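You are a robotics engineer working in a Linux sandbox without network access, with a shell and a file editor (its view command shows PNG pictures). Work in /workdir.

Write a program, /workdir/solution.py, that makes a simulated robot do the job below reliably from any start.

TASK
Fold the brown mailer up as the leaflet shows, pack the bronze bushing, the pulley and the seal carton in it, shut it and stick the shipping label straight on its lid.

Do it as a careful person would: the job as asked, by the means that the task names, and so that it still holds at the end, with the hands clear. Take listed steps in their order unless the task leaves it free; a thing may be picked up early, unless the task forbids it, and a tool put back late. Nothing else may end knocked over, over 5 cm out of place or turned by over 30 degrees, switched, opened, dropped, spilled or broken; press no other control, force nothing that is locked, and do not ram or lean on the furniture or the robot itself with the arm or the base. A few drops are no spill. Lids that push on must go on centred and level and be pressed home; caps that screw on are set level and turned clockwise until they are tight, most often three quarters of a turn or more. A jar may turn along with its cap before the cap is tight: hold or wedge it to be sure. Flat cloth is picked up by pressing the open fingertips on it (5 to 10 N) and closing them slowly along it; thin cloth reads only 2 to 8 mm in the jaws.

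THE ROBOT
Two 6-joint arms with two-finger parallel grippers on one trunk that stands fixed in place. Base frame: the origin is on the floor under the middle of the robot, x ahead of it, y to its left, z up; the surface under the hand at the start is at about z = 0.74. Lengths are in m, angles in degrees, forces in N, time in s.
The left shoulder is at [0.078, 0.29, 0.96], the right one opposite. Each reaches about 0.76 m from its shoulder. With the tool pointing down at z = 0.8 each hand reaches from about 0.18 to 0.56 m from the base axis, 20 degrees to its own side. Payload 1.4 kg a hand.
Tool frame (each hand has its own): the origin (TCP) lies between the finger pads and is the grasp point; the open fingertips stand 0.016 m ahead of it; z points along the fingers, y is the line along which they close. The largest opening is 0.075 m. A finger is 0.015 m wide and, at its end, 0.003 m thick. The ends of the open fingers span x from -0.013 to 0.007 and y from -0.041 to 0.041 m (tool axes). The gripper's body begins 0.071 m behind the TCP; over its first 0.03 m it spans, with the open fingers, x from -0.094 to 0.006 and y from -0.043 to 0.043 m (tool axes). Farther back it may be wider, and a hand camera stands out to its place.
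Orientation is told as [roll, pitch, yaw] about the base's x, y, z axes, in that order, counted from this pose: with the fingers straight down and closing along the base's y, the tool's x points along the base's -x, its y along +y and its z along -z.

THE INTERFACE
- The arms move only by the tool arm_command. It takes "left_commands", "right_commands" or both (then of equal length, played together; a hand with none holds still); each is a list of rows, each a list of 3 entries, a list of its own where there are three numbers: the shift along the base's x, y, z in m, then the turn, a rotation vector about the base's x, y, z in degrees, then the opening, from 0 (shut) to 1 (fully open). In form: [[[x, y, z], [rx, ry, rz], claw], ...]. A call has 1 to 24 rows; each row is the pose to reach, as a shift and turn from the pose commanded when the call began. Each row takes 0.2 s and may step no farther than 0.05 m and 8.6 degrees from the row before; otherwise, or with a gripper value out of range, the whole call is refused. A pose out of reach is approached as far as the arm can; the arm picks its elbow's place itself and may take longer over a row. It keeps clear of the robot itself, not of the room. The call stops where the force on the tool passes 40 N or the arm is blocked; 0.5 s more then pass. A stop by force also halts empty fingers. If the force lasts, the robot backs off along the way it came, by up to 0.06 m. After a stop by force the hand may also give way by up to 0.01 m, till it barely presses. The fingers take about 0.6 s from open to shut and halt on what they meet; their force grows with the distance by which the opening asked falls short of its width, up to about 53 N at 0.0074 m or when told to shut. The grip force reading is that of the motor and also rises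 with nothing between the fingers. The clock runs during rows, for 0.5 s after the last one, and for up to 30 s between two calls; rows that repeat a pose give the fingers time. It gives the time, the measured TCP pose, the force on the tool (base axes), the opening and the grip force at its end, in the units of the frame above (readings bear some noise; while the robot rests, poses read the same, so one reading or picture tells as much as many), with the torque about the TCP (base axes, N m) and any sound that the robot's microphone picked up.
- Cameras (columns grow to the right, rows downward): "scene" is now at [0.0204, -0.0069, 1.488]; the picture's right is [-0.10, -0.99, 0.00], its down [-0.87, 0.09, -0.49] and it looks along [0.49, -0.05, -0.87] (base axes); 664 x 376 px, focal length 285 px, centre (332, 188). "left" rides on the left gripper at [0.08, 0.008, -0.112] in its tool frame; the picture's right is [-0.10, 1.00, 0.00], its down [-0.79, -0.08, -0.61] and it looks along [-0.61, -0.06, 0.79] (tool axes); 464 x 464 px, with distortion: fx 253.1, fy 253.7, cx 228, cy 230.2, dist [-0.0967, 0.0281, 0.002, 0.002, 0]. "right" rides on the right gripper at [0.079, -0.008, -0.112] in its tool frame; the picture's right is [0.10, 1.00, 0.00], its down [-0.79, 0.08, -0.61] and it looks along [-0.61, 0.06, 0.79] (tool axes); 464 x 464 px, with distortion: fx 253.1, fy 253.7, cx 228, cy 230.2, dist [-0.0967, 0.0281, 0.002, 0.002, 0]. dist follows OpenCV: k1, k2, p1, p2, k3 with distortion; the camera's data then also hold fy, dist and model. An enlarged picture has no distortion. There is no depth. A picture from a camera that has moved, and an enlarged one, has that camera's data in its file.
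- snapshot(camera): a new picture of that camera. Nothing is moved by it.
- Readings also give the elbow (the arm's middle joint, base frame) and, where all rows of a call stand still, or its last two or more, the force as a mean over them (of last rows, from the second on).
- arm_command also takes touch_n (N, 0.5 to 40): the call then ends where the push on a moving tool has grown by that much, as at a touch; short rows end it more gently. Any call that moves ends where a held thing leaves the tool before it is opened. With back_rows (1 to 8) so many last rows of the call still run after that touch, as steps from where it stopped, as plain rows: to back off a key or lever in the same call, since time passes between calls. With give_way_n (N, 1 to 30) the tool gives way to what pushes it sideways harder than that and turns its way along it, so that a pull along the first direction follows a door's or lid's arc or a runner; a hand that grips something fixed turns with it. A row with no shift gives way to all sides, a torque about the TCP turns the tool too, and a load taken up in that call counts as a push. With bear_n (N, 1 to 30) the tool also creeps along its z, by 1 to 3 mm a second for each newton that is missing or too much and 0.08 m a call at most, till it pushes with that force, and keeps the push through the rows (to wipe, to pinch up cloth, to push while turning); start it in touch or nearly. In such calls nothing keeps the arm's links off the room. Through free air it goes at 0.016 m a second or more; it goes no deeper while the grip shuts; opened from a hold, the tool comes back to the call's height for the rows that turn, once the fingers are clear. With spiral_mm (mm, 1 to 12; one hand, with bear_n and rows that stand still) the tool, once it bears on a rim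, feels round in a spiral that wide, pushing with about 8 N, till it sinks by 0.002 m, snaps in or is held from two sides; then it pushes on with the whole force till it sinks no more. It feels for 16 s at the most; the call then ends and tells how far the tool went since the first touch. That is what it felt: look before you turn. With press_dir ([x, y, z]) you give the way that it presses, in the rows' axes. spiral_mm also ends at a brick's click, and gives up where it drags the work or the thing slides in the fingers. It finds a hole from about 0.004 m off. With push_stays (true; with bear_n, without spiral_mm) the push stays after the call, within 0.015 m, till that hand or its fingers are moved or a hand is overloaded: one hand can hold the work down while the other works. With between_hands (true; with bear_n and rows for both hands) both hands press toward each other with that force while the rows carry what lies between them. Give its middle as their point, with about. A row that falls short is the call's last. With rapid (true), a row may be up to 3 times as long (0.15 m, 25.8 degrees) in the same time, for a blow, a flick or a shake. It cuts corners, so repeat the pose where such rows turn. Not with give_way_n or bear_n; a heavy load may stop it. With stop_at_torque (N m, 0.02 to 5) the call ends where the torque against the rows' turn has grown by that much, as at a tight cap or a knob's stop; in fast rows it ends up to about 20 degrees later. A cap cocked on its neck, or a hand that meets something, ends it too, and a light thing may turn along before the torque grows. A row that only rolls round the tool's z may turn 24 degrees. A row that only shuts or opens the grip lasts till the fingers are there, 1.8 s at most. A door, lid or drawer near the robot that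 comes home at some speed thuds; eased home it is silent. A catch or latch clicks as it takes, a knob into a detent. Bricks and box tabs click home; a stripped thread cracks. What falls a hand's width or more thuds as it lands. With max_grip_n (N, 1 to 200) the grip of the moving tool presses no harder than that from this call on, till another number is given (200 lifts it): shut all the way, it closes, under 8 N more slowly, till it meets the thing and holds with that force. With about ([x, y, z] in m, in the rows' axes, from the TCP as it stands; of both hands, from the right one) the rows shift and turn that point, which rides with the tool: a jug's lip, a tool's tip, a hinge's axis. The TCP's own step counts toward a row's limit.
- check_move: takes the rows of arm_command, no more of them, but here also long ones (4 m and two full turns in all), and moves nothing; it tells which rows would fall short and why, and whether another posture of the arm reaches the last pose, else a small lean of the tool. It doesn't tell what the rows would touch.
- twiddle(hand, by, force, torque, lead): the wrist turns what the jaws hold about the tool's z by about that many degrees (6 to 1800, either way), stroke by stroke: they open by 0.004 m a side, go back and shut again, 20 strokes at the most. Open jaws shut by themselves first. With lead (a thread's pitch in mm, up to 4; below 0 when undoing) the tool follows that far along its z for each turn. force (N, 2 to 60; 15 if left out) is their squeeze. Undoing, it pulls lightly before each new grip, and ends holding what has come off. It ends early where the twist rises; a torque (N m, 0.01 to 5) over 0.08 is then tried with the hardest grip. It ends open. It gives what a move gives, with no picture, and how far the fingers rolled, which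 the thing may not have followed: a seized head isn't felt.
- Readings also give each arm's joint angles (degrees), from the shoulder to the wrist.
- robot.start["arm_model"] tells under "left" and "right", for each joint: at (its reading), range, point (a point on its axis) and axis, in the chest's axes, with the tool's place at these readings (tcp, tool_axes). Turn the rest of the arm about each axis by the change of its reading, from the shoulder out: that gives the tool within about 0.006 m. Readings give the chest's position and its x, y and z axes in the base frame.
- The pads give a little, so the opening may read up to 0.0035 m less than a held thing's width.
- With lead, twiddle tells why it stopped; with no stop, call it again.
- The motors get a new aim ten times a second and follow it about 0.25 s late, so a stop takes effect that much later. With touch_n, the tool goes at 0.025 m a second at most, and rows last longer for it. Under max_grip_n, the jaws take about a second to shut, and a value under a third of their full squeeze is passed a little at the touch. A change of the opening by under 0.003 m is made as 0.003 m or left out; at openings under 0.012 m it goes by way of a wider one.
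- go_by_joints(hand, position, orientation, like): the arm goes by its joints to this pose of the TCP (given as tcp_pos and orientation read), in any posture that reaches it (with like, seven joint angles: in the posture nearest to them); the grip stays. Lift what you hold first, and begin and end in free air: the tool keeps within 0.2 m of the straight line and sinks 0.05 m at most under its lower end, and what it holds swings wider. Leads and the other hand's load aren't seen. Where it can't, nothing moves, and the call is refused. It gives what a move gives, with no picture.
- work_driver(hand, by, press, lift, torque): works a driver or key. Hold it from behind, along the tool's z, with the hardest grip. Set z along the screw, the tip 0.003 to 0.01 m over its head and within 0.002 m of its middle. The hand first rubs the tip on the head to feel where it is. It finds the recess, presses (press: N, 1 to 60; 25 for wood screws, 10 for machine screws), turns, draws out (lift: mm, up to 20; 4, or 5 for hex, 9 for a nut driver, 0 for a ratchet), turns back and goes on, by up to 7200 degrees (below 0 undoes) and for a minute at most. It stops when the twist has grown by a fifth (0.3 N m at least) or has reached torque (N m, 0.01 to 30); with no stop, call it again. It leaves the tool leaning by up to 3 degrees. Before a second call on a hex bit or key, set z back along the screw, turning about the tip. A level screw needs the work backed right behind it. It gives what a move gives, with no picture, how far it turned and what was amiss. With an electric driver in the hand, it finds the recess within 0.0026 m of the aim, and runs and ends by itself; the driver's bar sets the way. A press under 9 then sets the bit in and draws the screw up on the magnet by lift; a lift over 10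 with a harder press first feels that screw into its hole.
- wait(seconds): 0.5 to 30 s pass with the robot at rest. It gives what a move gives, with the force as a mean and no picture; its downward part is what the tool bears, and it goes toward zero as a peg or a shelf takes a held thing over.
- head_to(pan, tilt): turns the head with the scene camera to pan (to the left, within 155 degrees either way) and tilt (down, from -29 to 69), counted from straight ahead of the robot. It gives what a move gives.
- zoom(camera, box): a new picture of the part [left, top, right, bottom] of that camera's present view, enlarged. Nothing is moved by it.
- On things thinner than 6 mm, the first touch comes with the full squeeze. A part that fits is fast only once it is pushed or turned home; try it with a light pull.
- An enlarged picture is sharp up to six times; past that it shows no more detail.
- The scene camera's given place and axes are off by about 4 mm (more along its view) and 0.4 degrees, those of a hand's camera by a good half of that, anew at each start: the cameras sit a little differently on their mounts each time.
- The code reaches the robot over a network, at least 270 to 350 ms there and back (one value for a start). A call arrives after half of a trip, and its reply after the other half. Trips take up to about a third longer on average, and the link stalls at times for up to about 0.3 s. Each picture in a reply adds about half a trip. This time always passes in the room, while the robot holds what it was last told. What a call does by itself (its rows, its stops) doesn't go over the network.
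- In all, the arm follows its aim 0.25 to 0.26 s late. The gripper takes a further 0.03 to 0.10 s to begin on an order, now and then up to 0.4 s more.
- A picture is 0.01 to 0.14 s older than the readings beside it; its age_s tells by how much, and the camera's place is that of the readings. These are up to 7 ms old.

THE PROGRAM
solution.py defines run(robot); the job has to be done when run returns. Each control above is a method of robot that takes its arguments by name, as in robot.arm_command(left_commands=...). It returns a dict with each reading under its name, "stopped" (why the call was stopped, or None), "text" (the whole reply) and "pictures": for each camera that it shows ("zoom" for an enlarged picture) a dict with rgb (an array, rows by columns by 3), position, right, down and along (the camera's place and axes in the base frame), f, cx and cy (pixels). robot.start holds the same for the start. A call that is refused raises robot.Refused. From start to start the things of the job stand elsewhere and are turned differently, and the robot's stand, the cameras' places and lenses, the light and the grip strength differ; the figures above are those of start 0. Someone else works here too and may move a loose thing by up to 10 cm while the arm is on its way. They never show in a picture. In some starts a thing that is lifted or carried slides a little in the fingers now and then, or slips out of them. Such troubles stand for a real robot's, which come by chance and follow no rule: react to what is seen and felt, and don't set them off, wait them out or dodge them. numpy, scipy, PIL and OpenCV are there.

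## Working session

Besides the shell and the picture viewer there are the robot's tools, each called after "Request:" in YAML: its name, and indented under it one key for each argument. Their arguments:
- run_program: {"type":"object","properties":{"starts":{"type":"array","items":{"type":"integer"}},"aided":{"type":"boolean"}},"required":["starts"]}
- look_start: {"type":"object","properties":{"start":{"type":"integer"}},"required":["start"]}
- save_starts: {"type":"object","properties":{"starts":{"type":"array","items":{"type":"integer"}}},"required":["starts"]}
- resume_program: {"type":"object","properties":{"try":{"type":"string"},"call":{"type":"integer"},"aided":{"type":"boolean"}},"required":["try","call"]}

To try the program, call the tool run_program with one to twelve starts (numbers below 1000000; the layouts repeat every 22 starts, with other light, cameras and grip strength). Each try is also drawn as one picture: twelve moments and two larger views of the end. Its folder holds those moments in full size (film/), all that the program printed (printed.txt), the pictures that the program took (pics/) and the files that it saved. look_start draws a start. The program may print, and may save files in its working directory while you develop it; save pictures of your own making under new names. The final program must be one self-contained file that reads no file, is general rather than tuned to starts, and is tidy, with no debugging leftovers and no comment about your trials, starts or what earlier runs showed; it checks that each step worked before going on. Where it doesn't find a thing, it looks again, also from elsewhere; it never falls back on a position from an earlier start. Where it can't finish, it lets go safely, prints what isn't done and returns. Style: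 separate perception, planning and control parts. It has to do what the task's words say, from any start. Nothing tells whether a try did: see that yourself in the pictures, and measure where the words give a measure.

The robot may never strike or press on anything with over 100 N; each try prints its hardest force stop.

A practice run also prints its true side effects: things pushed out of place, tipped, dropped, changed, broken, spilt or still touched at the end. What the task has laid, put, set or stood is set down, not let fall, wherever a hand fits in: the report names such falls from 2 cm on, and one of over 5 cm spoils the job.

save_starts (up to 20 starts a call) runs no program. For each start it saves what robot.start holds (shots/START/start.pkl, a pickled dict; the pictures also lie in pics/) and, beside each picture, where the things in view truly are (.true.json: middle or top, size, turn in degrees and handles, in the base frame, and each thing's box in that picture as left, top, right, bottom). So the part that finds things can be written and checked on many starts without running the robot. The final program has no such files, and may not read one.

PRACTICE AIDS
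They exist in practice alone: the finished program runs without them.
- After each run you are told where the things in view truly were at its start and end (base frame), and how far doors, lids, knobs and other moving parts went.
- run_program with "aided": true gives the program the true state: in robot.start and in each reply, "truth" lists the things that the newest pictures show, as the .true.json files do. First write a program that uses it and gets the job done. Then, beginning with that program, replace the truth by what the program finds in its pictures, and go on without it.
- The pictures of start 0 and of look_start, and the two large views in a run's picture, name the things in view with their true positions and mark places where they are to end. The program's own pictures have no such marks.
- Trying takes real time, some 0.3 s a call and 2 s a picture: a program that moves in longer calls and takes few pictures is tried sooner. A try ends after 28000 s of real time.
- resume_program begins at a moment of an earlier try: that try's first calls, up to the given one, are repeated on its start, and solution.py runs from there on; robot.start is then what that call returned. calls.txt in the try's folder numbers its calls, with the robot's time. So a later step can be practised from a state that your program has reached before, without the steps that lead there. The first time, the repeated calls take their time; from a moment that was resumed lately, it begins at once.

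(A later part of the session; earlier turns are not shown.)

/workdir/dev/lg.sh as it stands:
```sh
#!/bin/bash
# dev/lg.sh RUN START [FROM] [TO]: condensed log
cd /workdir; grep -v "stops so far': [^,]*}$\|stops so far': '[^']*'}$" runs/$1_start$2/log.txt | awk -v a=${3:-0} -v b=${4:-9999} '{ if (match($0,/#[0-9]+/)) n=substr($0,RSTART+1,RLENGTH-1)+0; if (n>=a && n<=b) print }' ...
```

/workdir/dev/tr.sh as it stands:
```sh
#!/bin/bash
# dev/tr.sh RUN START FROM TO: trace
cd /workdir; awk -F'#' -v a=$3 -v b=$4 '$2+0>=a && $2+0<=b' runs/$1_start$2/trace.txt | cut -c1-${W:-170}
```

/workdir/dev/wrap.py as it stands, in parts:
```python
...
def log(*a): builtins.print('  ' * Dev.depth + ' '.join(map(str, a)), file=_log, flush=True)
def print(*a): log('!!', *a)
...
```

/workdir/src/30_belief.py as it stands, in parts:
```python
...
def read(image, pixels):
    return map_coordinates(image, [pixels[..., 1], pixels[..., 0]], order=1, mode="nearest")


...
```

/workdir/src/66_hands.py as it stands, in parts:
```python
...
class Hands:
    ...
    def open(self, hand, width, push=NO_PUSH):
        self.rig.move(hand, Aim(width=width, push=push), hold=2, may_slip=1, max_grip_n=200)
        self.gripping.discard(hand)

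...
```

```bash
cd /workdir && dev/tr.sh 114 21 424 611 | cut -c1-150
```

```text
#425 l [-43 -29 71] lag[-1 3 1] F[-0 -1 1] w0  
#427 l [-38 -13 10] lag[-2 4 1] F[-1 -3 2] w0  
#428 l [-36 -13 4] lag[-4 3 1] F[0 1 14] w0  
#430 r [147 104 61] lag[-1 3 4] F[2 -6 -0] w0  
#431 r [109 104 16] lag[-1 2 3] F[3 -6 1] w0  
#432 r [104 107 10] lag[-2 -1 1] F[3 -6 2] w0  
#433 r [102 107 13] lag[0 -1 -1] F[3 -6 2] w0  
#434 r [102 104 12] lag[-0 2 -1] F[2 -6 2] w0  
#435 r [102 106 11] lag[-0 -0 0] F[1 -1 0] w0  
#436 r [122 75 11] lag[1 2 3] F[-2 3 -2] w0  rbe=-10
#437 r [128 50 16] lag[-2 1 4] F[-1 5 -2] w0  rbe=18
#438 r [115 29 26] lag[-3 -2 2] F[-0 5 -2] w0  bw=85 rbe=52
#439 r [88 25 29] lag[-3 -1 1] F[3 -3 2] w0  bw=87 rbe=102
#440 r [57 42 28] lag[1 -7 -6] F[0 0 2] w0  bw=67 rbe=157
#441 r [54 50 29] lag[-1 -7 -8] F[2 -3 2] w0  rbe=169
#443 r [103 24 31] lag[1 0 1] F[1 -3 2] w0  bw=69 rbe=95
#444 r [136 16 82] lag[1 -2 -1] F[-2 2 -1] w0  
#445 l [-44 -26 72] lag[-0 0 0] F[1 -1 -1] w0  
#446 r [637 -121 218] lag[1 -0 2] F[-1 1 -2] w0  
#447 l [-361 -152 218] lag[-0 0 2] F[0 1 -1] w0  
#449 l [-41 -24 71] lag[0 4 2] F[-1 -0 1] w0  
#451 l [-40 -13 10] lag[0 3 1] F[1 -1 1] w0  
#452 l [-39 -12 3] lag[-1 1 1] F[1 0 18] w0  
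#455 r [107 -117 77] lag[-1 2 -0] F[-1 -0 1] w0  
#456 r [92 -111 17] lag[-2 5 3] F[3 -2 0] w0  
#457 r [86 -107 9] lag[1 2 1] F[4 -1 1] w0  
#458 r [87 -105 10] lag[1 0 -0] F[3 -2 2] w0  
#459 r [114 -83 8] lag[1 2 2] F[-3 0 -1] w0  fw=85 rfe=-27
#460 r [122 -58 15] lag[1 2 -1] F[3 -3 1] w0  fw=93 rfe=0
#461 r [116 -36 23] lag[-0 6 2] F[2 -4 1] w0  rfe=35
#462 r [93 -21 30] lag[-3 1 2] F[3 -3 1] w0  rfe=92
#463 r [63 -33 26] lag[1 5 -0] F[3 -2 1] w0  fw=86 rfe=146
#464 r [52 -45 23] lag[0 4 2] F[-2 3 -0] w0 (399,134,-92) fw=81 rfe=172
#466 r [100 -23 28] lag[0 1 3] F[-2 4 -2] w0  rfe=97
#467 r [144 -13 68] lag[2 -1 1] F[-2 3 -2] w0 (399,135,-92) 
#468 l [-40 -20 72] lag[-0 -1 1] F[-1 0 -1] w0  
#469 r [638 -120 217] lag[0 -1 3] F[1 -1 -1] w0  
#470 l [-363 -152 219] lag[1 0 1] F[0 -0 -2] w0  
#472 l [-18 -16 71] lag[-2 2 2] F[1 -1 1] w0  
#474 l [-17 -16 10] lag[-1 2 -0] F[0 0 2] w0  
#475 l [-16 -16 2] lag[-3 2 1] F[0 1 14] w0  
#477 r [130 69 42] lag[-0 4 4] F[0 -1 2] w0  
#478 r [92 77 31] lag[-2 1 -0] F[2 -2 1] w0  
#479 r [84 79 29] lag[-1 0 -1] F[2 -3 3] w0  
#480 r [88 64 33] lag[-5 -7 4] F[-0 5 -3] w0  bw=81
#481 r [89 62 33] lag[-6 -12 4] F[-1 6 -4] w0  
#482 r [89 60 33] lag[-7 -15 3] F[0 6 -3] w0  bw=82
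#483 r [90 59 32] lag[-8 -16 4] F[-1 6 -3] w0  
#484 r [89 44 30] lag[-6 -3 5] F[2 1 -3] w0  rbe=101
#485 r [82 71 32] lag[2 8 -3] F[2 -4 4] w0  bw=39 rbe=153
#486 r [140 72 46] lag[-0 -1 3] F[-1 3 -3] w0  bw=60 rbe=96
#487 l [-20 -15 71] lag[0 1 2] F[0 0 -2] w0  
#488 r [638 -120 220] lag[0 -0 -0] F[0 0 -1] w0  
#489 l [-359 -155 219] lag[-2 3 1] F[-1 0 -2] w0  
#491 l [-18 -16 72] lag[-2 1 1] F[1 1 1] w0  
#493 l [-16 -16 9] lag[-2 3 1] F[-0 -1 2] w0  
#494 l [-15 -14 2] lag[-3 1 1] F[1 1 15] w0  
#496 r [131 67 41] lag[-3 4 6] F[0 -1 2] w0  
#497 r [94 80 26] lag[-3 1 1] F[2 -2 3] w0  
#498 r [87 84 24] lag[-2 -1 -1] F[2 -3 3] w0  
#499 r [86 67 34] lag[-3 -10 3] F[-1 7 -3] w0  bw=77
#500 r [88 65 34] lag[-6 -18 2] F[-1 7 -4] w0  
#501 r [85 36 29] lag[-2 3 6] F[-1 1 -3] w0 (398,135,-93) bw=75 rbe=113
#502 r [85 67 21] lag[-0 16 3] F[3 -5 3] w0 (400,136,-91) bw=36 rbe=125
#503 r [137 69 50] lag[-1 -0 2] F[-1 2 -2] w0  bw=56 rbe=96
#504 l [-19 -16 72] lag[-1 1 1] F[0 0 -2] w0  
#505 r [640 -114 220] lag[-1 -3 0] F[-0 1 -1] w0  
#506 l [-361 -154 217] lag[1 1 3] F[-0 -0 -2] w0  
#510 l [-22 -19 68] lag[2 6 5] F[-1 -3 1] w0  
#512 l [-18 -15 8] lag[-1 1 2] F[1 -0 0] w0  
#513 l [-17 -14 2] lag[-2 -0 1] F[0 1 15] w0  
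#515 r [129 66 38] lag[-2 6 7] F[-0 -0 1] w0  
#516 r [93 82 26] lag[-1 1 -1] F[2 -3 3] w0  
#517 r [87 86 22] lag[-2 -2 -0] F[2 -3 2] w0  
#518 r [86 83 21] lag[-1 1 0] F[1 -3 1] w0  
#519 r [86 68 33] lag[-3 -11 5] F[-2 6 -3] w0  bw=74
#520 r [90 64 31] lag[-7 -17 5] F[1 6 -3] w0 (399,136,-91) 
#521 r [87 40 29] lag[-4 0 6] F[-0 1 -2] w0 (398,136,-92) bw=70 rbe=110
#522 r [87 83 20] lag[-2 1 2] F[1 -3 3] w0  bw=57 rbe=96
#523 r [136 68 47] lag[-1 1 3] F[-1 2 -2] w0  
#524 l [-19 -14 72] lag[-1 0 1] F[1 -0 -2] w0  
#525 r [636 -132 219] lag[1 -2 1] F[-1 0 -2] w0  
#526 l [-363 -147 217] lag[0 1 3] F[-0 -1 -2] w0  
#530 l [-18 -16 72] lag[-2 3 1] F[1 0 1] w0  
#532 l [-17 -15 9] lag[-2 1 1] F[-1 -0 1] w0  
#533 l [-16 -14 2] lag[-3 0 1] F[0 0 15] w0  
#535 r [127 69 38] lag[0 3 8] F[0 -1 1] w0  
#536 r [93 82 25] lag[-1 0 1] F[1 -3 2] w0  
#537 r [87 86 22] lag[-2 -2 -1] F[2 -3 2] w0  
#538 r [87 84 22] lag[-2 1 -0] F[2 -2 2] w0  
#539 r [86 68 32] lag[-3 -11 5] F[-2 6 -3] w0  bw=74
#540 r [89 63 31] lag[-6 -16 5] F[-1 6 -4] w0 (397,136,-93) 
#541 r [91 59 29] lag[-9 -17 7] F[0 3 -4] w0 (396,137,-93) 
#542 r [86 82 23] lag[-1 3 -1] F[0 -2 2] w0  
#543 r [136 68 48] lag[-0 1 2] F[-2 3 -2] w0  
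#544 l [-20 -14 71] lag[0 1 2] F[0 -0 -3] w0  
#545 r [641 -118 218] lag[-1 -0 2] F[0 1 -2] w0  
#546 l [-361 -153 219] lag[1 2 1] F[-1 -1 -1] w0  
#548 l [-19 -17 73] lag[-2 2 0] F[2 -1 1] w0  
#550 l [-17 -15 9] lag[-1 1 1] F[0 -0 2] w0  
#551 l [-15 -14 3] lag[-3 -0 0] F[1 0 15] w0  
#553 r [132 70 43] lag[-2 2 3] F[0 1 1] w0  
#554 r [92 77 32] lag[-1 -1 0] F[1 -2 3] w0  
#555 r [85 79 29] lag[-2 -1 0] F[1 -3 3] w0  
#556 r [84 78 31] lag[-1 -0 -2] F[0 -2 2] w0  
#557 r [85 77 28] lag[-2 1 2] F[1 -2 2] w0  
#558 r [84 78 30] lag[-1 -0 -0] F[2 -3 2] w0  
#559 r [87 62 31] lag[-4 -6 6] F[-0 5 -3] w0  bw=82
#560 r [87 63 32] lag[-5 -11 4] F[-1 5 -3] w0  
#561 r [88 62 33] lag[-5 -15 3] F[-0 6 -3] w0  
#562 r [89 59 33] lag[-6 -17 3] F[0 6 -3] w0 (395,137,-94) 
#563 r [83 76 30] lag[0 2 -0] F[0 -3 3] w0  bw=79
#564 r [141 72 48] lag[-1 -1 2] F[-2 2 -2] w0  
#565 l [-19 -14 72] lag[-1 -1 1] F[1 1 -1] w0  
#566 r [645 -95 219] lag[-2 -4 1] F[-0 0 -1] w0  
#567 l [-357 -159 219] lag[2 1 1] F[-0 1 -1] w0  
#569 l [-355 -161 219] lag[2 -0 1] F[0 -0 -1] w0  
#572 r [646 -90 221] lag[-2 -1 -1] F[0 1 -1] w0  
#577 l [-39 -52 91] lag[-1 1 -1] F[0 0 1] w40  
#579 l [-40 -56 54] lag[0 4 1] F[0 -0 1] w40  
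#580 l [-38 -53 39] lag[-2 1 1] F[1 -0 2] w40  
#581 l [-40 -52 39] lag[-0 0 1] F[0 -0 1] w40  
#582 l [-40 -52 39] lag[-0 0 1] F[-0 -1 1] w7 (396,137,-94) fw=85
#583 l [-41 -52 40] lag[1 0 0] F[-1 -1 1] w3 (399,138,-90 tilt 1) bw=77 fw=89
#584 l [-41 -51 40] lag[0 -1 0] F[0 -0 1] w3 (400,138,-90) 
#585 l [-41 -51 39] lag[0 -0 1] F[1 0 2] w40  
#586 l [-41 -50 99] lag[0 -2 1] F[-0 0 -2] w40  
#588 l [-366 -143 219] lag[1 3 1] F[-1 0 -1] w0  
#591 l [-21 -16 74] lag[0 4 -1] F[0 -1 2] w0  
#593 l [-19 -18 10] lag[1 3 0] F[-1 -0 2] w0  
#594 l [-17 -17 3] lag[-0 2 0] F[-1 0 15] w0  
#596 r [132 63 41] lag[-2 4 7] F[0 -1 1] w0  
#597 r [93 72 33] lag[-2 2 1] F[1 -3 3] w0  
#598 r [86 76 31] lag[-2 -1 0] F[1 -3 2] w0  
#599 r [85 76 31] lag[-1 -1 -0] F[1 -3 2] w0  
#600 r [87 62 31] lag[-4 -5 6] F[1 5 -3] w0  bw=85
#601 r [88 62 32] lag[-5 -9 5] F[-0 6 -3] w0  
#602 r [89 60 32] lag[-6 -12 4] F[-1 6 -3] w0 (399,138,-90) 
#603 r [90 60 33] lag[-7 -14 3] F[0 5 -3] w0  
#604 r [90 57 33] lag[-7 -14 3] F[0 7 -3] w0  
#605 r [86 77 30] lag[-2 -2 1] F[2 -3 2] w0  bw=69
#606 r [139 66 51] lag[1 -1 1] F[-1 3 -3] w0  
#607 l [-22 -12 72] lag[0 -0 1] F[1 0 -2] w0  
#608 r [640 -141 220] lag[-2 -1 0] F[-0 0 -1] w0  
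#610 l [-363 -141 219] lag[0 2 1] F[-1 0 -2] w0  
```

```bash
cd /workdir && for r in 109 110 114; do for d in runs/${r}_start*; do s=${d##*start}; echo -n "$r/$s: "; awk '/== folding the front/{p=1} /== folding the tuck flap and/{p=0} p' $d/log.txt | grep -o "> righting the back\|> righting the front\|> the right side wall\|> the left side wall\| bw=[-0-9]*\|== folding the ears" | sed 's/> righting the back/RB/; s/> righting the front/RF/; s/> the right side wall/|R/; s/> the left side wall/|L/; s/== folding the ears/E/; s/ bw=//' | tr '\n' ' '; echo; done; done
```

```text
109/1: 93 88 E 80 69 |R RB 88 RF |L 
109/10: 21 7 92 E 85 79 68 |R RB 90 RF |L 
109/11: 92 E 78 69 |R RB 85 RF 88 |L 
109/12: 94 86 E 80 70 |R RB 89 RF |L 
109/15: 
109/16: 93 E 86 80 69 |R RB 84 RF 88 |L 
109/18: 94 E 86 80 70 |R RB 85 RF 88 |L 
109/19: 93 E 90 79 69 |R RB 88 RF |L |L 
109/21: 
109/3: 93 86 E 79 69 |R RB 85 88 |L 
109/4: 
109/6: 93 E 85 80 70 |R RB 88 RF |L 
110/15: 94 87 E 80 70 |R RB 89 RF |L |L 
110/21: 
110/22: 94 88 E 80 72 |R RB 93 RF |L 
110/24: 
110/29: 94 91 87 E 80 70 |R RB 90 RF |L 
110/31: 90 84 78 E 67 |R RB 80 RB RB 86 |R |L 89 
110/32: 92 E 80 69 |R RB 91 RF |L 
110/35: 
110/36: 93 88 E 80 70 |R RB 93 RF |L 
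110/39: 94 89 E 81 70 |R RB 85 RF 88 |L 
110/4: 
110/42: 94 87 E 80 70 |R RB 93 RF |L 
114/101: 93 89 E 80 70 |R RB 84 88 |R |R |R |R 
114/102: 94 86 E 80 70 |R RB 88 |L 
114/106: 
114/111: 
114/21: 93 86 E 83 79 69 |R RB 60 RB 56 RB RB 73 RB 79 |R RB 69 RB 
114/22: 94 87 E 80 70 |R RB 91 RF |L 
114/24: 92 E 79 69 |R RB 77 RB 89 RF |L 
114/31: 96 90 E 87 80 75 81 73 |R RB RB RB RB RB |R RB RB RB RB RB |R 75 RB 84 88 |L |L |L |L |L 
114/32: 94 E 80 70 |R RB 91 RF |L 
114/35: 93 84 E 79 70 
114/36: 94 E 80 71 |R RB 88 |L 
114/4: 91 85 E 79 68 |R RB 85 88 |L 
```

```bash
cd /workdir && W=170 dev/lg.sh 114 31 200 900 | grep -v "glance" | head -120
```

```text
#228 look p53 9s (399,47,-56) d(-1,0,-0) bw=96 lbe=-38 rbe=-38 ERR bw+13 l-26 tf+18
#228 > the front wall
  cost left 142 hold<held_stroke
#258 look p56 5s (366,61,-62) d(-0,-1,0) bw=90 fw=96 lfe=-45 rfe=-45 ERR l-6
#258 == folding the ears (811 s)
#258 > the left back ear
  #258 > shifting the mailer
  #270 look p58 4s (400,133,-90) d(-1,-0,-0) bw=87 fw=90 
  #270 > easing the back wall
  #292 look p61 4s (401,133,-90) d(-1,-0,-0) bw=80 
#318 look p64 4s (401,134,-91) d(-1,-0,0) lbe=97 l=-7 rbe=-35 
#318 > the left front ear
  #318 > easing the front wall
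  #339 look p67 4s (401,134,-90) d(-1,-0,-0) fw=81 l=-10 
!! Trouble with the left front ear: the left hand is held up
#362 look p70 6s (390,141,-87) d(-0,0,0) bw=75 fw=95 lfe=5 rbe=-26 tf=53 
#362 > the left front ear
  #362 > easing the front wall
  #381 look p73 6s (388,148,-86) d(-1,-0,-0) fw=81 
#402 look p76 13s (388,148,-86) d(-1,-0,-0) bw=81 lfe=88 rbe=-29 ERR l-5
#402 > the right back ear
#426 look p79 7s (389,143,-87) d(-1,-1,0) bw=73 l=-2 rbe=96 
#426 > the right front ear
#449 look p82 4s (389,143,-87) d(-1,-0,0) fw=78 rfe=96 
#449 == rolling the side walls (1525 s)
#449 > the right side wall
  #449 > righting the back wall
  #469 look p85 4s (389,144,-87) d(-1,-1,0) tf=59 
  #469 > righting the back wall
  #488 look p88 4s (392,145,-88) d(-1,0,-0)  
  #488 > righting the back wall
  #507 look p91 4s (395,147,-90) d(-1,-0,-0)  
  #507 > righting the back wall
  #524 look p94 5s (396,148,-91) d(-0,-0,0)  
  #524 > righting the back wall
  #544 look p97 5s (397,151,-94) d(-1,-0,0) tf=63 
!! Trouble with the right side wall: righting the back wall did not come right
#551 look p98 3s (397,151,-94) d(-1,-0,0)  
#551 > the right side wall
  #551 > righting the back wall
  #571 look p101 5s (401,154,-93) d(-1,-1,-0)  
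  #571 > righting the back wall
  #590 look p104 5s (405,155,-95) d(-1,0,-0)  
  #590 > righting the back wall
  #610 look p107 5s (409,157,-95) d(-1,0,-0) l=-5 
  #610 > righting the back wall
  #630 look p110 5s (411,158,-97) d(-0,-0,0)  
  #630 > righting the back wall
  #650 look p113 4s (413,159,-98) d(-1,-0,0)  
!! Trouble with the right side wall: righting the back wall did not come right
#657 look p114 5s (413,159,-98) d(-1,-0,0)  
#657 > the right side wall
  #657 > shifting the mailer
  #670 look p116 5s (401,136,-90) d(-0,0,0) bw=75 fw=90 
  #670 > righting the back wall
  #692 look p119 4s (401,137,-90) d(-1,-1,0) bw=84 l=-10 
  #692 > the right inner wall
    pinch right [163. -28.] z [-0.0, 0.34, -0.94] tilt 36 cost 6.4
  #703 look p121 5s (403,131,-91) d(-1,-0,0) rI=15 
  cost right 44 stroke<held_stroke
  cost right 44 stroke<held_stroke
  #737 EXTRA {'heard': 'click'}
#745 look p124 3s (404,131,-90) d(-1,-0,-0) bw=88 rbe=89 rfe=89 rI=98 rO=90 rT=81 tf=50 
#745 > the left side wall
  #745 > the left inner wall
    pinch left [-163.  -28.] z [-0.0, 0.34, -0.94] tilt 36 cost 6.8
  #756 look p126 4s (408,131,-90) d(-1,-0,-0) lI=3 l=-6 tf=63 
  #756 > the left inner wall
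    pinch left [-163.  -28.] z [0.0, 0.34, -0.94] tilt 36 cost 7.0
  #766 look p128 5s (411,131,-89) d(-1,-0,-0) lI=15 
  cost left 76 stroke<held_stroke
  cost right 31 hold<held_stroke
  cost left 84 stroke<held_stroke
  #804 EXTRA {'left hand out of reach, approached as far as the arm can': "row 6 (row 6: the arm would meet the robot's body; short by 0.005 m and 1.0 degrees)"}
!! Trouble with the left side wall: left hand out of reach, approached as far as the arm can: row 6 (row 6: the arm would meet the robot's body; short by 0.005 m and 1.0 
#806 EXTRA {'left hand out of reach, approached as far as the arm can': "row 1 (row 1: the arm would meet the robot's body; short by 0.011 m and 3.0 degrees)"}
#807 EXTRA {'left hand out of reach, approached as far as the arm can': "row 1 (row 1: the arm would meet the robot's body; short by 0.008 m and 2.0 degrees)"}
#815 look p131 6s (417,121,-95) d(-1,0,-0) lO=51 lT=14 ERR lI+32 lT-29
#815 > the left side wall
  #815 > shifting the mailer
  #828 look p133 6s (406,132,-90) d(-1,-0,-0)  ERR lI+30 lT-29
  cost left 85 stroke<held_stroke
  cost right 33 hold<held_stroke
  cost left 95 stroke<held_stroke
  #847 EXTRA {'stopped': 'stopped in row 6 (left hand): the force on the tool passed its limit at 44 N (the readings are from after the stop); the commanded pose is now t
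!! Trouble with the left side wall: stopped in row 6 (left hand): the force on the tool passed its limit at 44 N (the readings are from after the stop); the commanded pos
#857 look p136 4s (405,119,-96) d(-1,-0,-0)  ERR lI+17 lT-15
#857 > the left side wall
  #857 > shifting the mailer
  #869 look p138 4s (402,129,-90) d(-0,0,-0)  ERR lI+17 lT-14
  cost left 95 stroke<held_stroke
  cost right 42 hold<held_stroke
  cost left 103 stroke<held_stroke
```

```bash
cd /workdir && for s in 21 31 32 36 102 22 4; do echo "== $s"; awk '/^> the left front ear/{c++} c==1' runs/114_start$s/trace.txt | awk '/^> the right back/{exit} {print}' | grep -v "w40\|^#[0-9]* r " | tail -n +10 | grep -A16 -m1 "l \[-[0-9]* -1[01][0-9] [5-9][0-9]\]" | cut -c1-110; done
```

```text
== 21
== 31
#346 l [-63 -111 71] lag[0 2 -1] F[0 0 2] w0  
#347 l [-88 -107 16] lag[-0 3 1] F[1 -1 1] w0  
#348 l [-92 -103 8] lag[-1 -0 -1] F[1 -0 4] w0  
#349 l [-116 -78 8] lag[-1 1 0] F[3 2 -0] w0  fw=90 lfe=-25
#350 l [-128 -56 12] lag[-1 5 3] F[1 -1 -2] w0  lfe=0
#351 l [-119 -42 25] lag[-0 13 3] F[0 -5 -1] w0  fw=95 lfe=32
#352 l [-109 -42 27] lag[15 23 6] F[-8 -6 3] w0 (391,142,-86) 
#353 l [-122 -38 99] lag[-0 -2 2] F[1 1 -2] w0  lfe=5 rbe=-20
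#355 l [-365 -102 218] lag[-1 -1 2] F[1 -0 -2] w0  tf=53
== 32
== 36
== 102
== 22
== 4
```

```bash
cd /workdir && cat > dev/seg.py <<'E'
"""dev/seg.py RUN 'goal' [nth] starts...: trace lines of the nth attempt at a goal (from log call numbers)"""
import sys,re
run,goal,nth=sys.argv[1],sys.argv[2],int(sys.argv[3]); pat=sys.argv[4]
for s in sys.argv[5:]:
    L=open(f'runs/{run}_start{s}/log.txt').read().splitlines()
    idx=[i for i,l in enumerate(L) if re.search(r'#\d+ > '+goal+'$',l)]
    if len(idx)<nth: continue
    i=idx[nth-1]; ind=len(L[i])-len(L[i].lstrip()); a=int(re.search(r'#(\d+)',L[i])[1]); b=9999
    for l in L[i+1:]:
        m=re.match(r'( *)#(\d+) look',l)
        if m and len(m[1])>ind: a=int(m[2])
        if m and len(m[1])<=ind: b=int(m[2]); break
    print('==',s)
    for l in open(f'runs/{run}_start{s}/trace.txt'):
        m=re.match(r'#(\d+)',l)
        if m and a<=int(m[1])<=b and re.search(pat,l) and ' 21' not in l.split('lag')[0][-6:]: print(l.rstrip()[:130])
E
python3 dev/seg.py 114 'the left front ear' 1 '^#\d+ l ' 21 32 36 102 22 4
```

```text
== 21
#366 l [-80 -130 70] lag[1 4 3] F[1 2 0] w0
#367 l [-90 -110 16] lag[1 4 1] F[1 -1 3] w0
#368 l [-91 -102 8] lag[-0 -1 0] F[0 -1 2] w0
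#369 l [-115 -78 8] lag[-1 1 1] F[1 -2 2] w0  fw=84 lfe=-29
#370 l [-128 -56 14] lag[-2 4 1] F[1 -2 2] w0  fw=88 lfe=-1
#371 l [-120 -43 24] lag[0 12 4] F[-0 -4 1] w0  fw=95 lfe=30
#372 l [-103 -42 27] lag[9 23 7] F[-4 -6 1] w0 (400,134,-92)
#373 l [-118 -42 96] lag[1 0 4] F[1 1 -1] w0  lfe=5
== 32
#327 l [-93 -123 73] lag[3 3 3] F[-1 3 0] w0 (397,134,-89)
#328 l [-94 -108 16] lag[2 2 1] F[2 -0 2] w0
#329 l [-92 -105 6] lag[0 1 1] F[0 -1 2] w0
#330 l [-116 -77 8] lag[-0 0 1] F[1 -2 2] w0  fw=83 lfe=-28
#331 l [-127 -55 13] lag[-2 3 2] F[1 -3 -0] w0  fw=86 lfe=-0
#332 l [-119 -39 25] lag[-1 8 3] F[0 -3 0] w0  fw=95 lfe=32
#333 l [-103 -40 27] lag[8 20 6] F[-4 -5 1] w0 (400,132,-91)
#334 l [-93 -53 27] lag[23 27 -2] F[-9 -2 4] w0 (401,132,-91) fw=97 lO=-2 lT=2
#335 l [-99 -41 98] lag[2 1 2] F[2 1 -2] w0 (401,131,-91) fw=95 lfe=5 lO=0
== 36
#343 l [-92 -121 77] lag[1 2 0] F[0 1 0] w0
#344 l [-94 -110 18] lag[0 4 0] F[1 -0 2] w0
#345 l [-94 -104 8] lag[0 -0 1] F[1 -0 2] w0
#346 l [-115 -77 9] lag[-2 2 0] F[1 -2 2] w0  fw=83 lfe=-27
#347 l [-128 -54 15] lag[-3 6 2] F[1 -3 0] w0  fw=87 lfe=4
#348 l [-116 -41 26] lag[0 14 3] F[0 -5 2] w0  fw=94 lfe=36
#349 l [-100 -40 24] lag[13 22 7] F[-5 -4 3] w0 (406,132,-92) lfe=40
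#350 l [-110 -40 97] lag[-3 0 1] F[2 0 -2] w0  fw=96 lfe=6
== 102
#341 l [-89 -122 74] lag[-1 3 2] F[-0 2 -0] w0
#342 l [-93 -110 16] lag[1 3 2] F[1 0 1] w0
#343 l [-92 -107 7] lag[-0 3 1] F[0 -1 1] w0
#344 l [-94 -104 8] lag[1 0 0] F[0 -0 1] w0
#345 l [-115 -78 9] lag[-1 1 -0] F[0 -3 1] w0  fw=83 lfe=-30
#346 l [-127 -55 13] lag[-3 4 2] F[0 -3 1] w0  fw=87 lfe=-0
#347 l [-118 -42 24] lag[-2 11 4] F[-0 -5 1] w0  fw=95 lfe=30
#348 l [-102 -41 27] lag[8 21 7] F[-3 -5 1] w0 (403,133,-92)
#349 l [-83 -55 24] lag[15 29 -0] F[-8 -6 6] w0 (404,132,-92) fw=97
#350 l [-100 -43 93] lag[-2 1 2] F[0 1 -2] w0  lfe=5
== 22
#341 l [-94 -123 74] lag[1 3 2] F[0 1 0] w0
#342 l [-96 -109 17] lag[1 3 1] F[1 0 2] w0
#343 l [-97 -104 7] lag[1 -0 1] F[0 1 2] w0
#344 l [-117 -73 10] lag[-1 -1 -0] F[1 -3 1] w0  fw=86 lfe=-25
#345 l [-129 -53 14] lag[-2 6 3] F[1 -3 2] w0  lfe=6
#346 l [-117 -38 24] lag[3 12 5] F[-1 -4 1] w0  fw=95 lfe=33
#347 l [-91 -21 28] lag[4 3 4] F[-2 -2 2] w0 (400,133,-89) fw=92 lfe=101
#351 l [-105 -25 31] lag[-1 3 1] F[0 2 -0] w0  lfe=98
#352 l [-122 -26 88] lag[0 -1 2] F[1 -0 -1] w0
== 4
#300 l [-80 -130 71] lag[2 4 2] F[-1 2 -1] w0 (399,138,-90)
#301 l [-90 -110 16] lag[0 4 2] F[1 -1 2] w0
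#302 l [-89 -103 8] lag[-2 1 0] F[1 -1 2] w0
#303 l [-92 -102 8] lag[1 -0 -0] F[-0 0 1] w0
#304 l [-112 -75 9] lag[-4 -2 -0] F[0 -2 1] w0  fw=85 lfe=-26
#305 l [-126 -55 14] lag[-4 3 1] F[1 -3 1] w0  fw=87 lfe=2
#306 l [-119 -38 24] lag[-1 8 4] F[-0 -4 0] w0  fw=94 lfe=35
#307 l [-103 -31 28] lag[9 12 5] F[-4 -5 1] w0 (401,137,-91) lfe=63
#308 l [-68 -31 25] lag[-2 3 -1] F[-1 3 -1] w0  fw=87 lfe=150
#309 l [-55 -44 20] lag[-2 1 1] F[1 0 1] w0 (400,137,-91) fw=81 lfe=172
#311 l [-102 -25 31] lag[-1 4 2] F[0 2 -2] w0  lfe=98
#312 l [-116 -26 91] lag[-4 0 -1] F[0 1 -1] w0
```

```bash
cd /workdir && W=150 dev/lg.sh 114 101 440 900 | grep -v "glance" | head -40; python3 dev/seg.py 114 'the right side wall' 1 '^#\d+ r ' 101 22
```

```text
  #446 look p86 4s (397,143,-92) d(2,1,-0) rI=10 
  #446 > the right inner wall
    pinch left [163. -28.] z [0.0, 0.17, -0.98] tilt 36 cost 6.9
  #460 look p88 5s (397,142,-93) d(1,1,-0) rI=21 
#510 look p91 6s (397,143,-93) d(1,0,0) bw=88 fw=88 rbe=82 rfe=85 rI=92 rO=20 rT=11 ERR rI-38 rT+38
#510 > the right side wall
#561 look p94 7s (396,143,-93) d(2,0,0) fw=93 rbe=90 rfe=90 rO=10 ERR rI-37 rT+36
#561 > the right side wall
#609 look p97 7s (396,142,-92) d(2,0,-0)  ERR rI-36 rT+35
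#609 > the right side wall
#656 look p100 7s (397,138,-93) d(1,0,-0)  ERR rI-40 rT+37
#656 > the right side wall
#703 look p103 7s (397,138,-93) d(1,0,-0)  ERR rI-37 rT+35
FAILED the right side wall did not come right
calls 703 real 2365 s
== 101
#466 r [268 -20 42] lag[-2 3 1] F[1 0 2] w0
#467 r [246 -20 18] lag[-1 2 -1] F[1 0 2] w0
#468 r [237 -20 4] lag[-3 1 1] F[2 -3 3] w0
#469 r [235 -19 4] lag[-1 -0 0] F[1 -1 2] w0
#470 r [215 -19 4] lag[-2 0 1] F[2 -2 3] w0
#471 r [184 -21 63] lag[-2 3 3] F[1 1 -3] w0  rI=36 rO=19 rT=8
#472 r [121 -20 94] lag[1 2 -1] F[5 -3 2] w0  rI=62 rO=47 rT=14
#473 r [79 -18 81] lag[2 -0 2] F[5 -3 2] w0  rI=88 rO=67
#474 r [91 -20 81] lag[9 -2 2] F[-5 3 1] w36  rI=90 rO=70 rT=10
#475 r [90 -21 72] lag[5 -1 4] F[5 -3 3] w33  rI=102 rO=67
#476 r [95 -20 71] lag[4 -3 1] F[-2 3 5] w33  rbe=95 rfe=95 rI=106 rO=63
#477 r [95 -22 69] lag[4 -2 -6] F[0 -0 10] w33
#478 r [92 -21 69] lag[-4 -1 -25] F[6 -4 12] w39  rbe=98 rfe=98
#479 r [91 -21 68] lag[-7 -1 -50] F[5 -5 24] w34
#480 r [92 -21 68] lag[-6 -1 -60] F[3 -2 25] w29 (397,143,-93)
#481 r [92 -20 71] lag[-6 -2 -7] F[5 -3 3] w28
#482 r [92 -20 71] lag[-6 -2 -4] F[4 -2 6] w28
#483 r [90 -20 73] lag[-4 -2 -6] F[3 -1 -0] w0  rbe=90 rfe=92 rO=54
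#484 r [92 -18 73] lag[-2 -2 0] F[-3 1 0] w0  rT=8
#485 r [92 -18 73] lag[-3 -1 -0] F[-3 3 -0] w20  rO=61
#486 r [89 -19 68] lag[3 0 -42] F[2 -3 19] w20  rbe=96 rfe=98 rI=109 rO=63
#487 r [89 -18 68] lag[3 -1 -42] F[3 -2 18] w0  bw=88 fw=88 rbe=116 rfe=118 rO=71
#488 r [90 -16 71] lag[2 -2 -7] F[3 -2 12] w0  rbe=112 rfe=114
#489 r [91 -17 72] lag[1 -2 -5] F[3 -3 15] w0  rbe=109 rfe=97 rO=68
#490 r [91 -17 72] lag[1 -2 -4] F[3 -2 21] w0
#491 r [97 -17 76] lag[-6 1 -4] F[2 -1 -1] w0  rbe=97 rI=97 rO=64
#492 r [98 -17 77] lag[-6 1 -5] F[-0 1 -0] w20  rO=72
#493 r [105 -18 68] lag[-7 1 -42] F[2 -1 21] w20  rbe=86 rfe=90 rI=108 rO=65
#494 r [107 -18 68] lag[-9 0 -43] F[4 -3 21] w0  rfe=87 rO=66 rT=10
#495 r [106 -17 72] lag[-9 -1 -7] F[3 -1 16] w0
#496 r [107 -16 72] lag[-9 -2 -4] F[3 -1 20] w0
#497 r [106 -16 73] lag[-9 -1 -4] F[3 -2 23] w0
#498 r [126 -19 67] lag[-19 2 6] F[2 1 -0] w0  rbe=84 rI=97 rO=49 rT=6
#499 r [123 -18 70] lag[-16 2 3] F[0 2 1] w20  rbe=86 rI=106 rO=61 rT=8
#500 r [121 -18 68] lag[1 -1 -42] F[2 -1 22] w20  rI=109 rO=64
#502 r [148 -20 11] lag[-25 2 6] F[2 2 24] w0  rI=154 rO=-0 rT=25
#503 r [151 -23 5] lag[-28 5 2] F[4 -1 32] w0
#504 r [150 -19 11] lag[1 -4 -6] F[-2 2 2] w0  rT=17
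#505 r [159 -20 10] lag[-8 -2 -5] F[0 2 3] w30  rT=23
#506 r [88 -18 96] lag[1 -4 -1] F[4 -3 -0] w30  rI=92 rO=20
#508 r [651 -103 220] lag[-2 1 0] F[2 2 1] w0
== 22
#459 r [265 -15 47] lag[-1 2 0] F[-0 0 2] w0
#460 r [248 -18 19] lag[-0 2 0] F[-0 -0 1] w0
#461 r [239 -18 4] lag[-0 -0 -0] F[0 -1 2] w0
#462 r [223 -19 4] lag[1 1 1] F[1 -3 0] w0
#463 r [186 -19 65] lag[-3 2 1] F[2 1 -2] w0  rI=41 rO=12 rT=13
#464 r [118 -20 93] lag[2 1 -1] F[3 -4 1] w0  rI=30 rO=66 rT=8
#465 r [87 -17 83] lag[-5 -1 0] F[7 -3 2] w0  rI=28 rO=91
#466 r [100 -18 84] lag[-1 -4 -1] F[-2 3 3] w36  rI=33 rT=20
#467 r [96 -18 77] lag[-1 -4 -1] F[5 -3 5] w36  rI=39 rT=34
#468 r [90 -20 65] lag[5 -5 3] F[2 0 5] w33  rI=36 rT=77
#469 r [89 -20 61] lag[9 -7 4] F[-2 3 3] w36  rI=34 rT=89
#470 r [83 -18 45] lag[5 -4 -1] F[3 -2 2] w39  rbe=94 rfe=93 rI=38 rT=98
#471 r [79 -20 16] lag[5 -2 2] F[-0 -0 3] w33  rbe=90 rfe=90 rI=59 rO=89
#472 r [81 -20 10] lag[5 -2 -2] F[-2 2 4] w27  rI=67 rT=95
#473 r [88 -20 11] lag[-2 -2 -3] F[-2 2 4] w9  rI=111 rT=69
#474 r [91 -17 12] lag[-2 -2 -1] F[-1 1 -3] w9
#475 r [91 -18 12] lag[-2 -2 -1] F[-2 1 -1] w20  rI=108
#476 r [93 -20 23] lag[-2 2 3] F[-1 0 -2] w20
#477 r [91 -18 24] lag[-0 0 2] F[-0 0 0] w9  rI=111
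#478 r [91 -20 14] lag[-0 2 6] F[-0 0 14] w10  rI=98 rT=82
#479 r [91 -19 14] lag[0 -1 1] F[-1 -0 4] w9
#480 r [90 -20 14] lag[0 -0 0] F[-0 -0 1] w30
#481 r [91 -20 93] lag[-2 -2 2] F[0 -1 -1] w30
#483 r [631 -144 221] lag[-2 0 -1] F[2 1 1] w0
```

```bash
cd /workdir && for r in 109 110 114; do for d in runs/${r}_start*; do s=${d##*start}; echo -n "$r/$s: "; grep -o "cost [a-z]* [0-9]* [a-z_<]*\|== [a-z]* the [a-z]*" $d/log.txt | sed 's/cost //; s/<held_stroke//; s/== [a-z]* the /|/; s/left /L/; s/right /R/' | tr '\n' ',' | cut -c1-200; echo; done; done
```

```text
109/1: |mailer,|front,L36 hold,|ears,|side,|tuck,|parts,|lid,|label,

109/10: |mailer,|front,L18 hold,|ears,|side,|tuck,|parts,|lid,|label,

109/11: |mailer,|front,L39 hold,|ears,|side,R16 hold,|tuck,|parts,|lid,|label,

109/12: |mailer,|front,L39 hold,|ears,|side,|tuck,|parts,|lid,|label,

109/15: |mailer,L40 best_option<best_option,L41 best_option<best_option,L41 best_option<best_option,

109/16: |mailer,|front,L22 hold,|ears,|side,|tuck,|parts,|lid,|label,

109/18: |mailer,|front,L21 hold,|ears,|side,|tuck,|parts,|lid,|label,

109/19: |mailer,L31 best_option<best_option,|front,L30 hold,|ears,|side,|tuck,|parts,|lid,|label,

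109/21: |mailer,|front,

109/3: |mailer,|front,L44 hold,|ears,|side,|tuck,|parts,|lid,|label,

109/4: |mailer,

109/6: |mailer,|front,L27 hold,|ears,|side,|tuck,|parts,|lid,|label,

110/15: |mailer,L41 best_option<best_option,L41 best_option<best_option,|front,L28 hold,|ears,|side,|tuck,|parts,|lid,|label,

110/21: |mailer,|front,

110/22: |mailer,L31 best_option<best_option,L31 best_option<best_option,|front,L16 hold,|ears,|side,R16 hold,|tuck,|parts,|lid,|label,

110/24: |mailer,|front,L47 best_option<best_option,

110/29: |mailer,|front,L33 hold,L62 hold,|ears,|side,|tuck,|parts,|lid,|label,

110/31: |mailer,|front,L33 hold,L30 hold,|ears,|side,|tuck,|parts,|lid,|label,

110/32: |mailer,|front,|ears,|side,|tuck,|parts,|lid,

110/35: |mailer,

110/36: |mailer,|front,L24 hold,|ears,|side,L16 hold,|tuck,|parts,|lid,|label,

110/39: |mailer,|front,L28 hold,|ears,|side,|tuck,|parts,|lid,|label,

110/4: |mailer,|front,

110/42: |mailer,|front,L24 hold,|ears,|side,R17 hold,|tuck,|parts,|lid,|label,

114/101: |mailer,|front,L58 hold,|ears,|side,

114/102: |mailer,|front,L22 hold,|ears,|side,|tuck,|parts,|lid,|label,

114/106: |mailer,|front,

114/111: |mailer,|front,

114/21: |mailer,|front,L105 hold,L84 hold,L17 hold,|ears,|side,

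114/22: |mailer,|front,L21 hold,|ears,|side,|tuck,|parts,|lid,|label,

114/24: |mailer,|front,L41 hold,|ears,|side,|tuck,|parts,|lid,|label,

114/31: |mailer,|front,L142 hold,|ears,|side,R44 stroke,R44 stroke,L76 stroke,R31 hold,L84 stroke,L85 stroke,R33 hold,L95 stroke,L95 stroke,R42 hold,L103 stroke,L98 stroke,R40 hold,L109 stroke,L97 stroke,R39 

114/32: |mailer,|front,|ears,|side,|tuck,|parts,|lid,|label,

114/35: |mailer,|front,L29 hold,|ears,R253 stroke,

114/36: |mailer,|front,L56 hold,|ears,|side,|tuck,|parts,|lid,|label,

114/4: |mailer,|front,L34 hold,|ears,|side,|tuck,|parts,|lid,|label,
```

```bash
cd /workdir && W=150 dev/lg.sh 114 35 0 900 | grep -v "glance" | head -70; cat runs/114_start35/printed.txt | tail -5 | cut -c1-400
```

```text
#0 == finding the mailer, the parts and the label (0 s)
table 0.200 0.760 (472,-17,-102)
#41 spot shipping label p15 (497,-425,-94) q1.00 true (499,-423,815,-94) tilt 0
#48 look p22 2s (472,-17,-102) d(-0,0,-1)  
#48 == making room for the work (116 s)
#48 > setting the bronze bushing aside
  carry take lean 20 put tilt 2 z [-0.28, -0.21, -0.94] x [0.8, 0.5, -0.3]
  #70 EXTRA {'heard': 'thud, thud'}
  #73 spot bronze bushing p25 (438,529,-60) q0.00 true (250,538,9,-133) tilt 0
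  #75 spot bronze bushing p27 (343,470,-75) q0.00 true (250,538,9,-133) tilt 0
  #77 spot bronze bushing p29 (341,-214,-75) q0.00 true (250,538,9,-133) tilt 0
  #79 spot bronze bushing p31 (345,-568,-75) q0.00 true (250,538,9,-133) tilt 0
  #83 spot bronze bushing p34 (306,375,-60) q0.00 true (250,538,9,-133) tilt 0
  #85 spot bronze bushing p36 (302,67,-60) q0.00 true (250,538,9,-133) tilt 0
  #87 spot bronze bushing p38 (144,-203,-45) q0.00 true (250,538,9,-133) tilt 0
!! Trouble with setting the bronze bushing aside: the bronze bushing was not found
#96 look p40 1s (472,-17,-102) d(-0,0,-1)  
#96 > setting the pulley aside
  carry take lean 0 put tilt 0 z [0.0, 0.0, -1.0] x [-0.7, -0.8, 0.0]
#120 look p44 2s (472,-17,-102) d(-0,0,-1)  
#120 > setting the seal carton aside
  carry take lean 20 put tilt 7 z [-0.42, -0.04, -0.9] x [0.9, -0.1, -0.4]
#144 look p48 1s (472,-17,-102) d(-0,0,-1)  
#144 == folding the front and back walls (318 s)
#144 > the tuck flap
  #144 > dragging the blank
  #187 look p57 1s (401,50,-35) d(-1,0,-1)  
  pinch left [-30. 214.] z [0.0, 0.0, -1.0] tilt 52 cost 2.0
#198 look p59 1s (401,51,-35) d(-0,1,-1) tf=23 
#198 > the front wall
  #198 > dragging the blank
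  #213 look p63 1s (392,49,-59) d(-1,1,-0)  
  pinch left [ 40. -52.] z [0.17, -0.0, -0.98] tilt 52 cost 2.3
  #220 EXTRA {'stopped': 'stopped in row 12 (left hand): the force on the tool passed its limit at 44 N (the readings are from after the stop); the co
!! Trouble with the front wall: stopped in row 12 (left hand): the force on the tool passed its limit at 44 N (the readings are from after the stop); 
#230 look p65 2s (397,52,-59) d(0,1,0) fw=24 
#230 > the back wall
#264 look p70 16s (398,53,-59) d(-0,0,0) bw=93 lbe=-36 l=-14 tf=30 ERR lbe-61 rbe-56 tf+12
#264 > the front wall
  cost left 29 hold<held_stroke
#297 look p75 17s (411,141,-59) d(0,1,-0) bw=84 fw=96 lbe=-34 lfe=-45 rbe=-36 rfe=-45 tf=24 ERR lfe+145 rbe-102 tf+35
#297 == folding the ears (882 s)
#297 > the left back ear
  #297 > shifting the mailer
  #311 look p79 19s (396,132,-89) d(-0,1,-0) fw=90 ERR lfe+171 rbe-102
#337 look p84 17s (398,133,-90) d(-0,1,0) bw=79 lbe=97 rbe=-34 ERR lbe+15 lfe+171 rbe-106
#337 > the right back ear
  cost right 253 stroke<held_stroke
!! Trouble with the right back ear: the right hand has no room for its work
#346 look p87 19s (398,133,-90) d(-0,1,0)  ERR lbe+16 lfe+167
#346 > the right back ear
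#372 look p92 19s (397,133,-90) d(1,1,0) bw=70 l=-17 rbe=98 ERR lbe+12 lfe+162
#372 > the right front ear
  #372 > easing the front wall
  #392 look p97 18s (397,133,-90) d(0,1,0) fw=79 ERR lbe+7 lfe+164
!! Trouble with the right front ear: the right hand is held up
#420 look p102 21s (397,133,-90) d(1,1,0) fw=96 rfe=5 ERR lbe+12 lfe+167 rfe-8
#420 > the right front ear
  #420 > easing the front wall
!! Trouble with the right front ear: the mailer does not look as it should
#451 look p110 17s (397,133,-90) d(0,1,0) fw=78 ERR lbe+14 lfe+164
#451 > the right front ear
FAILED the mailer does not look as it should
calls 474 real 1534 s
```

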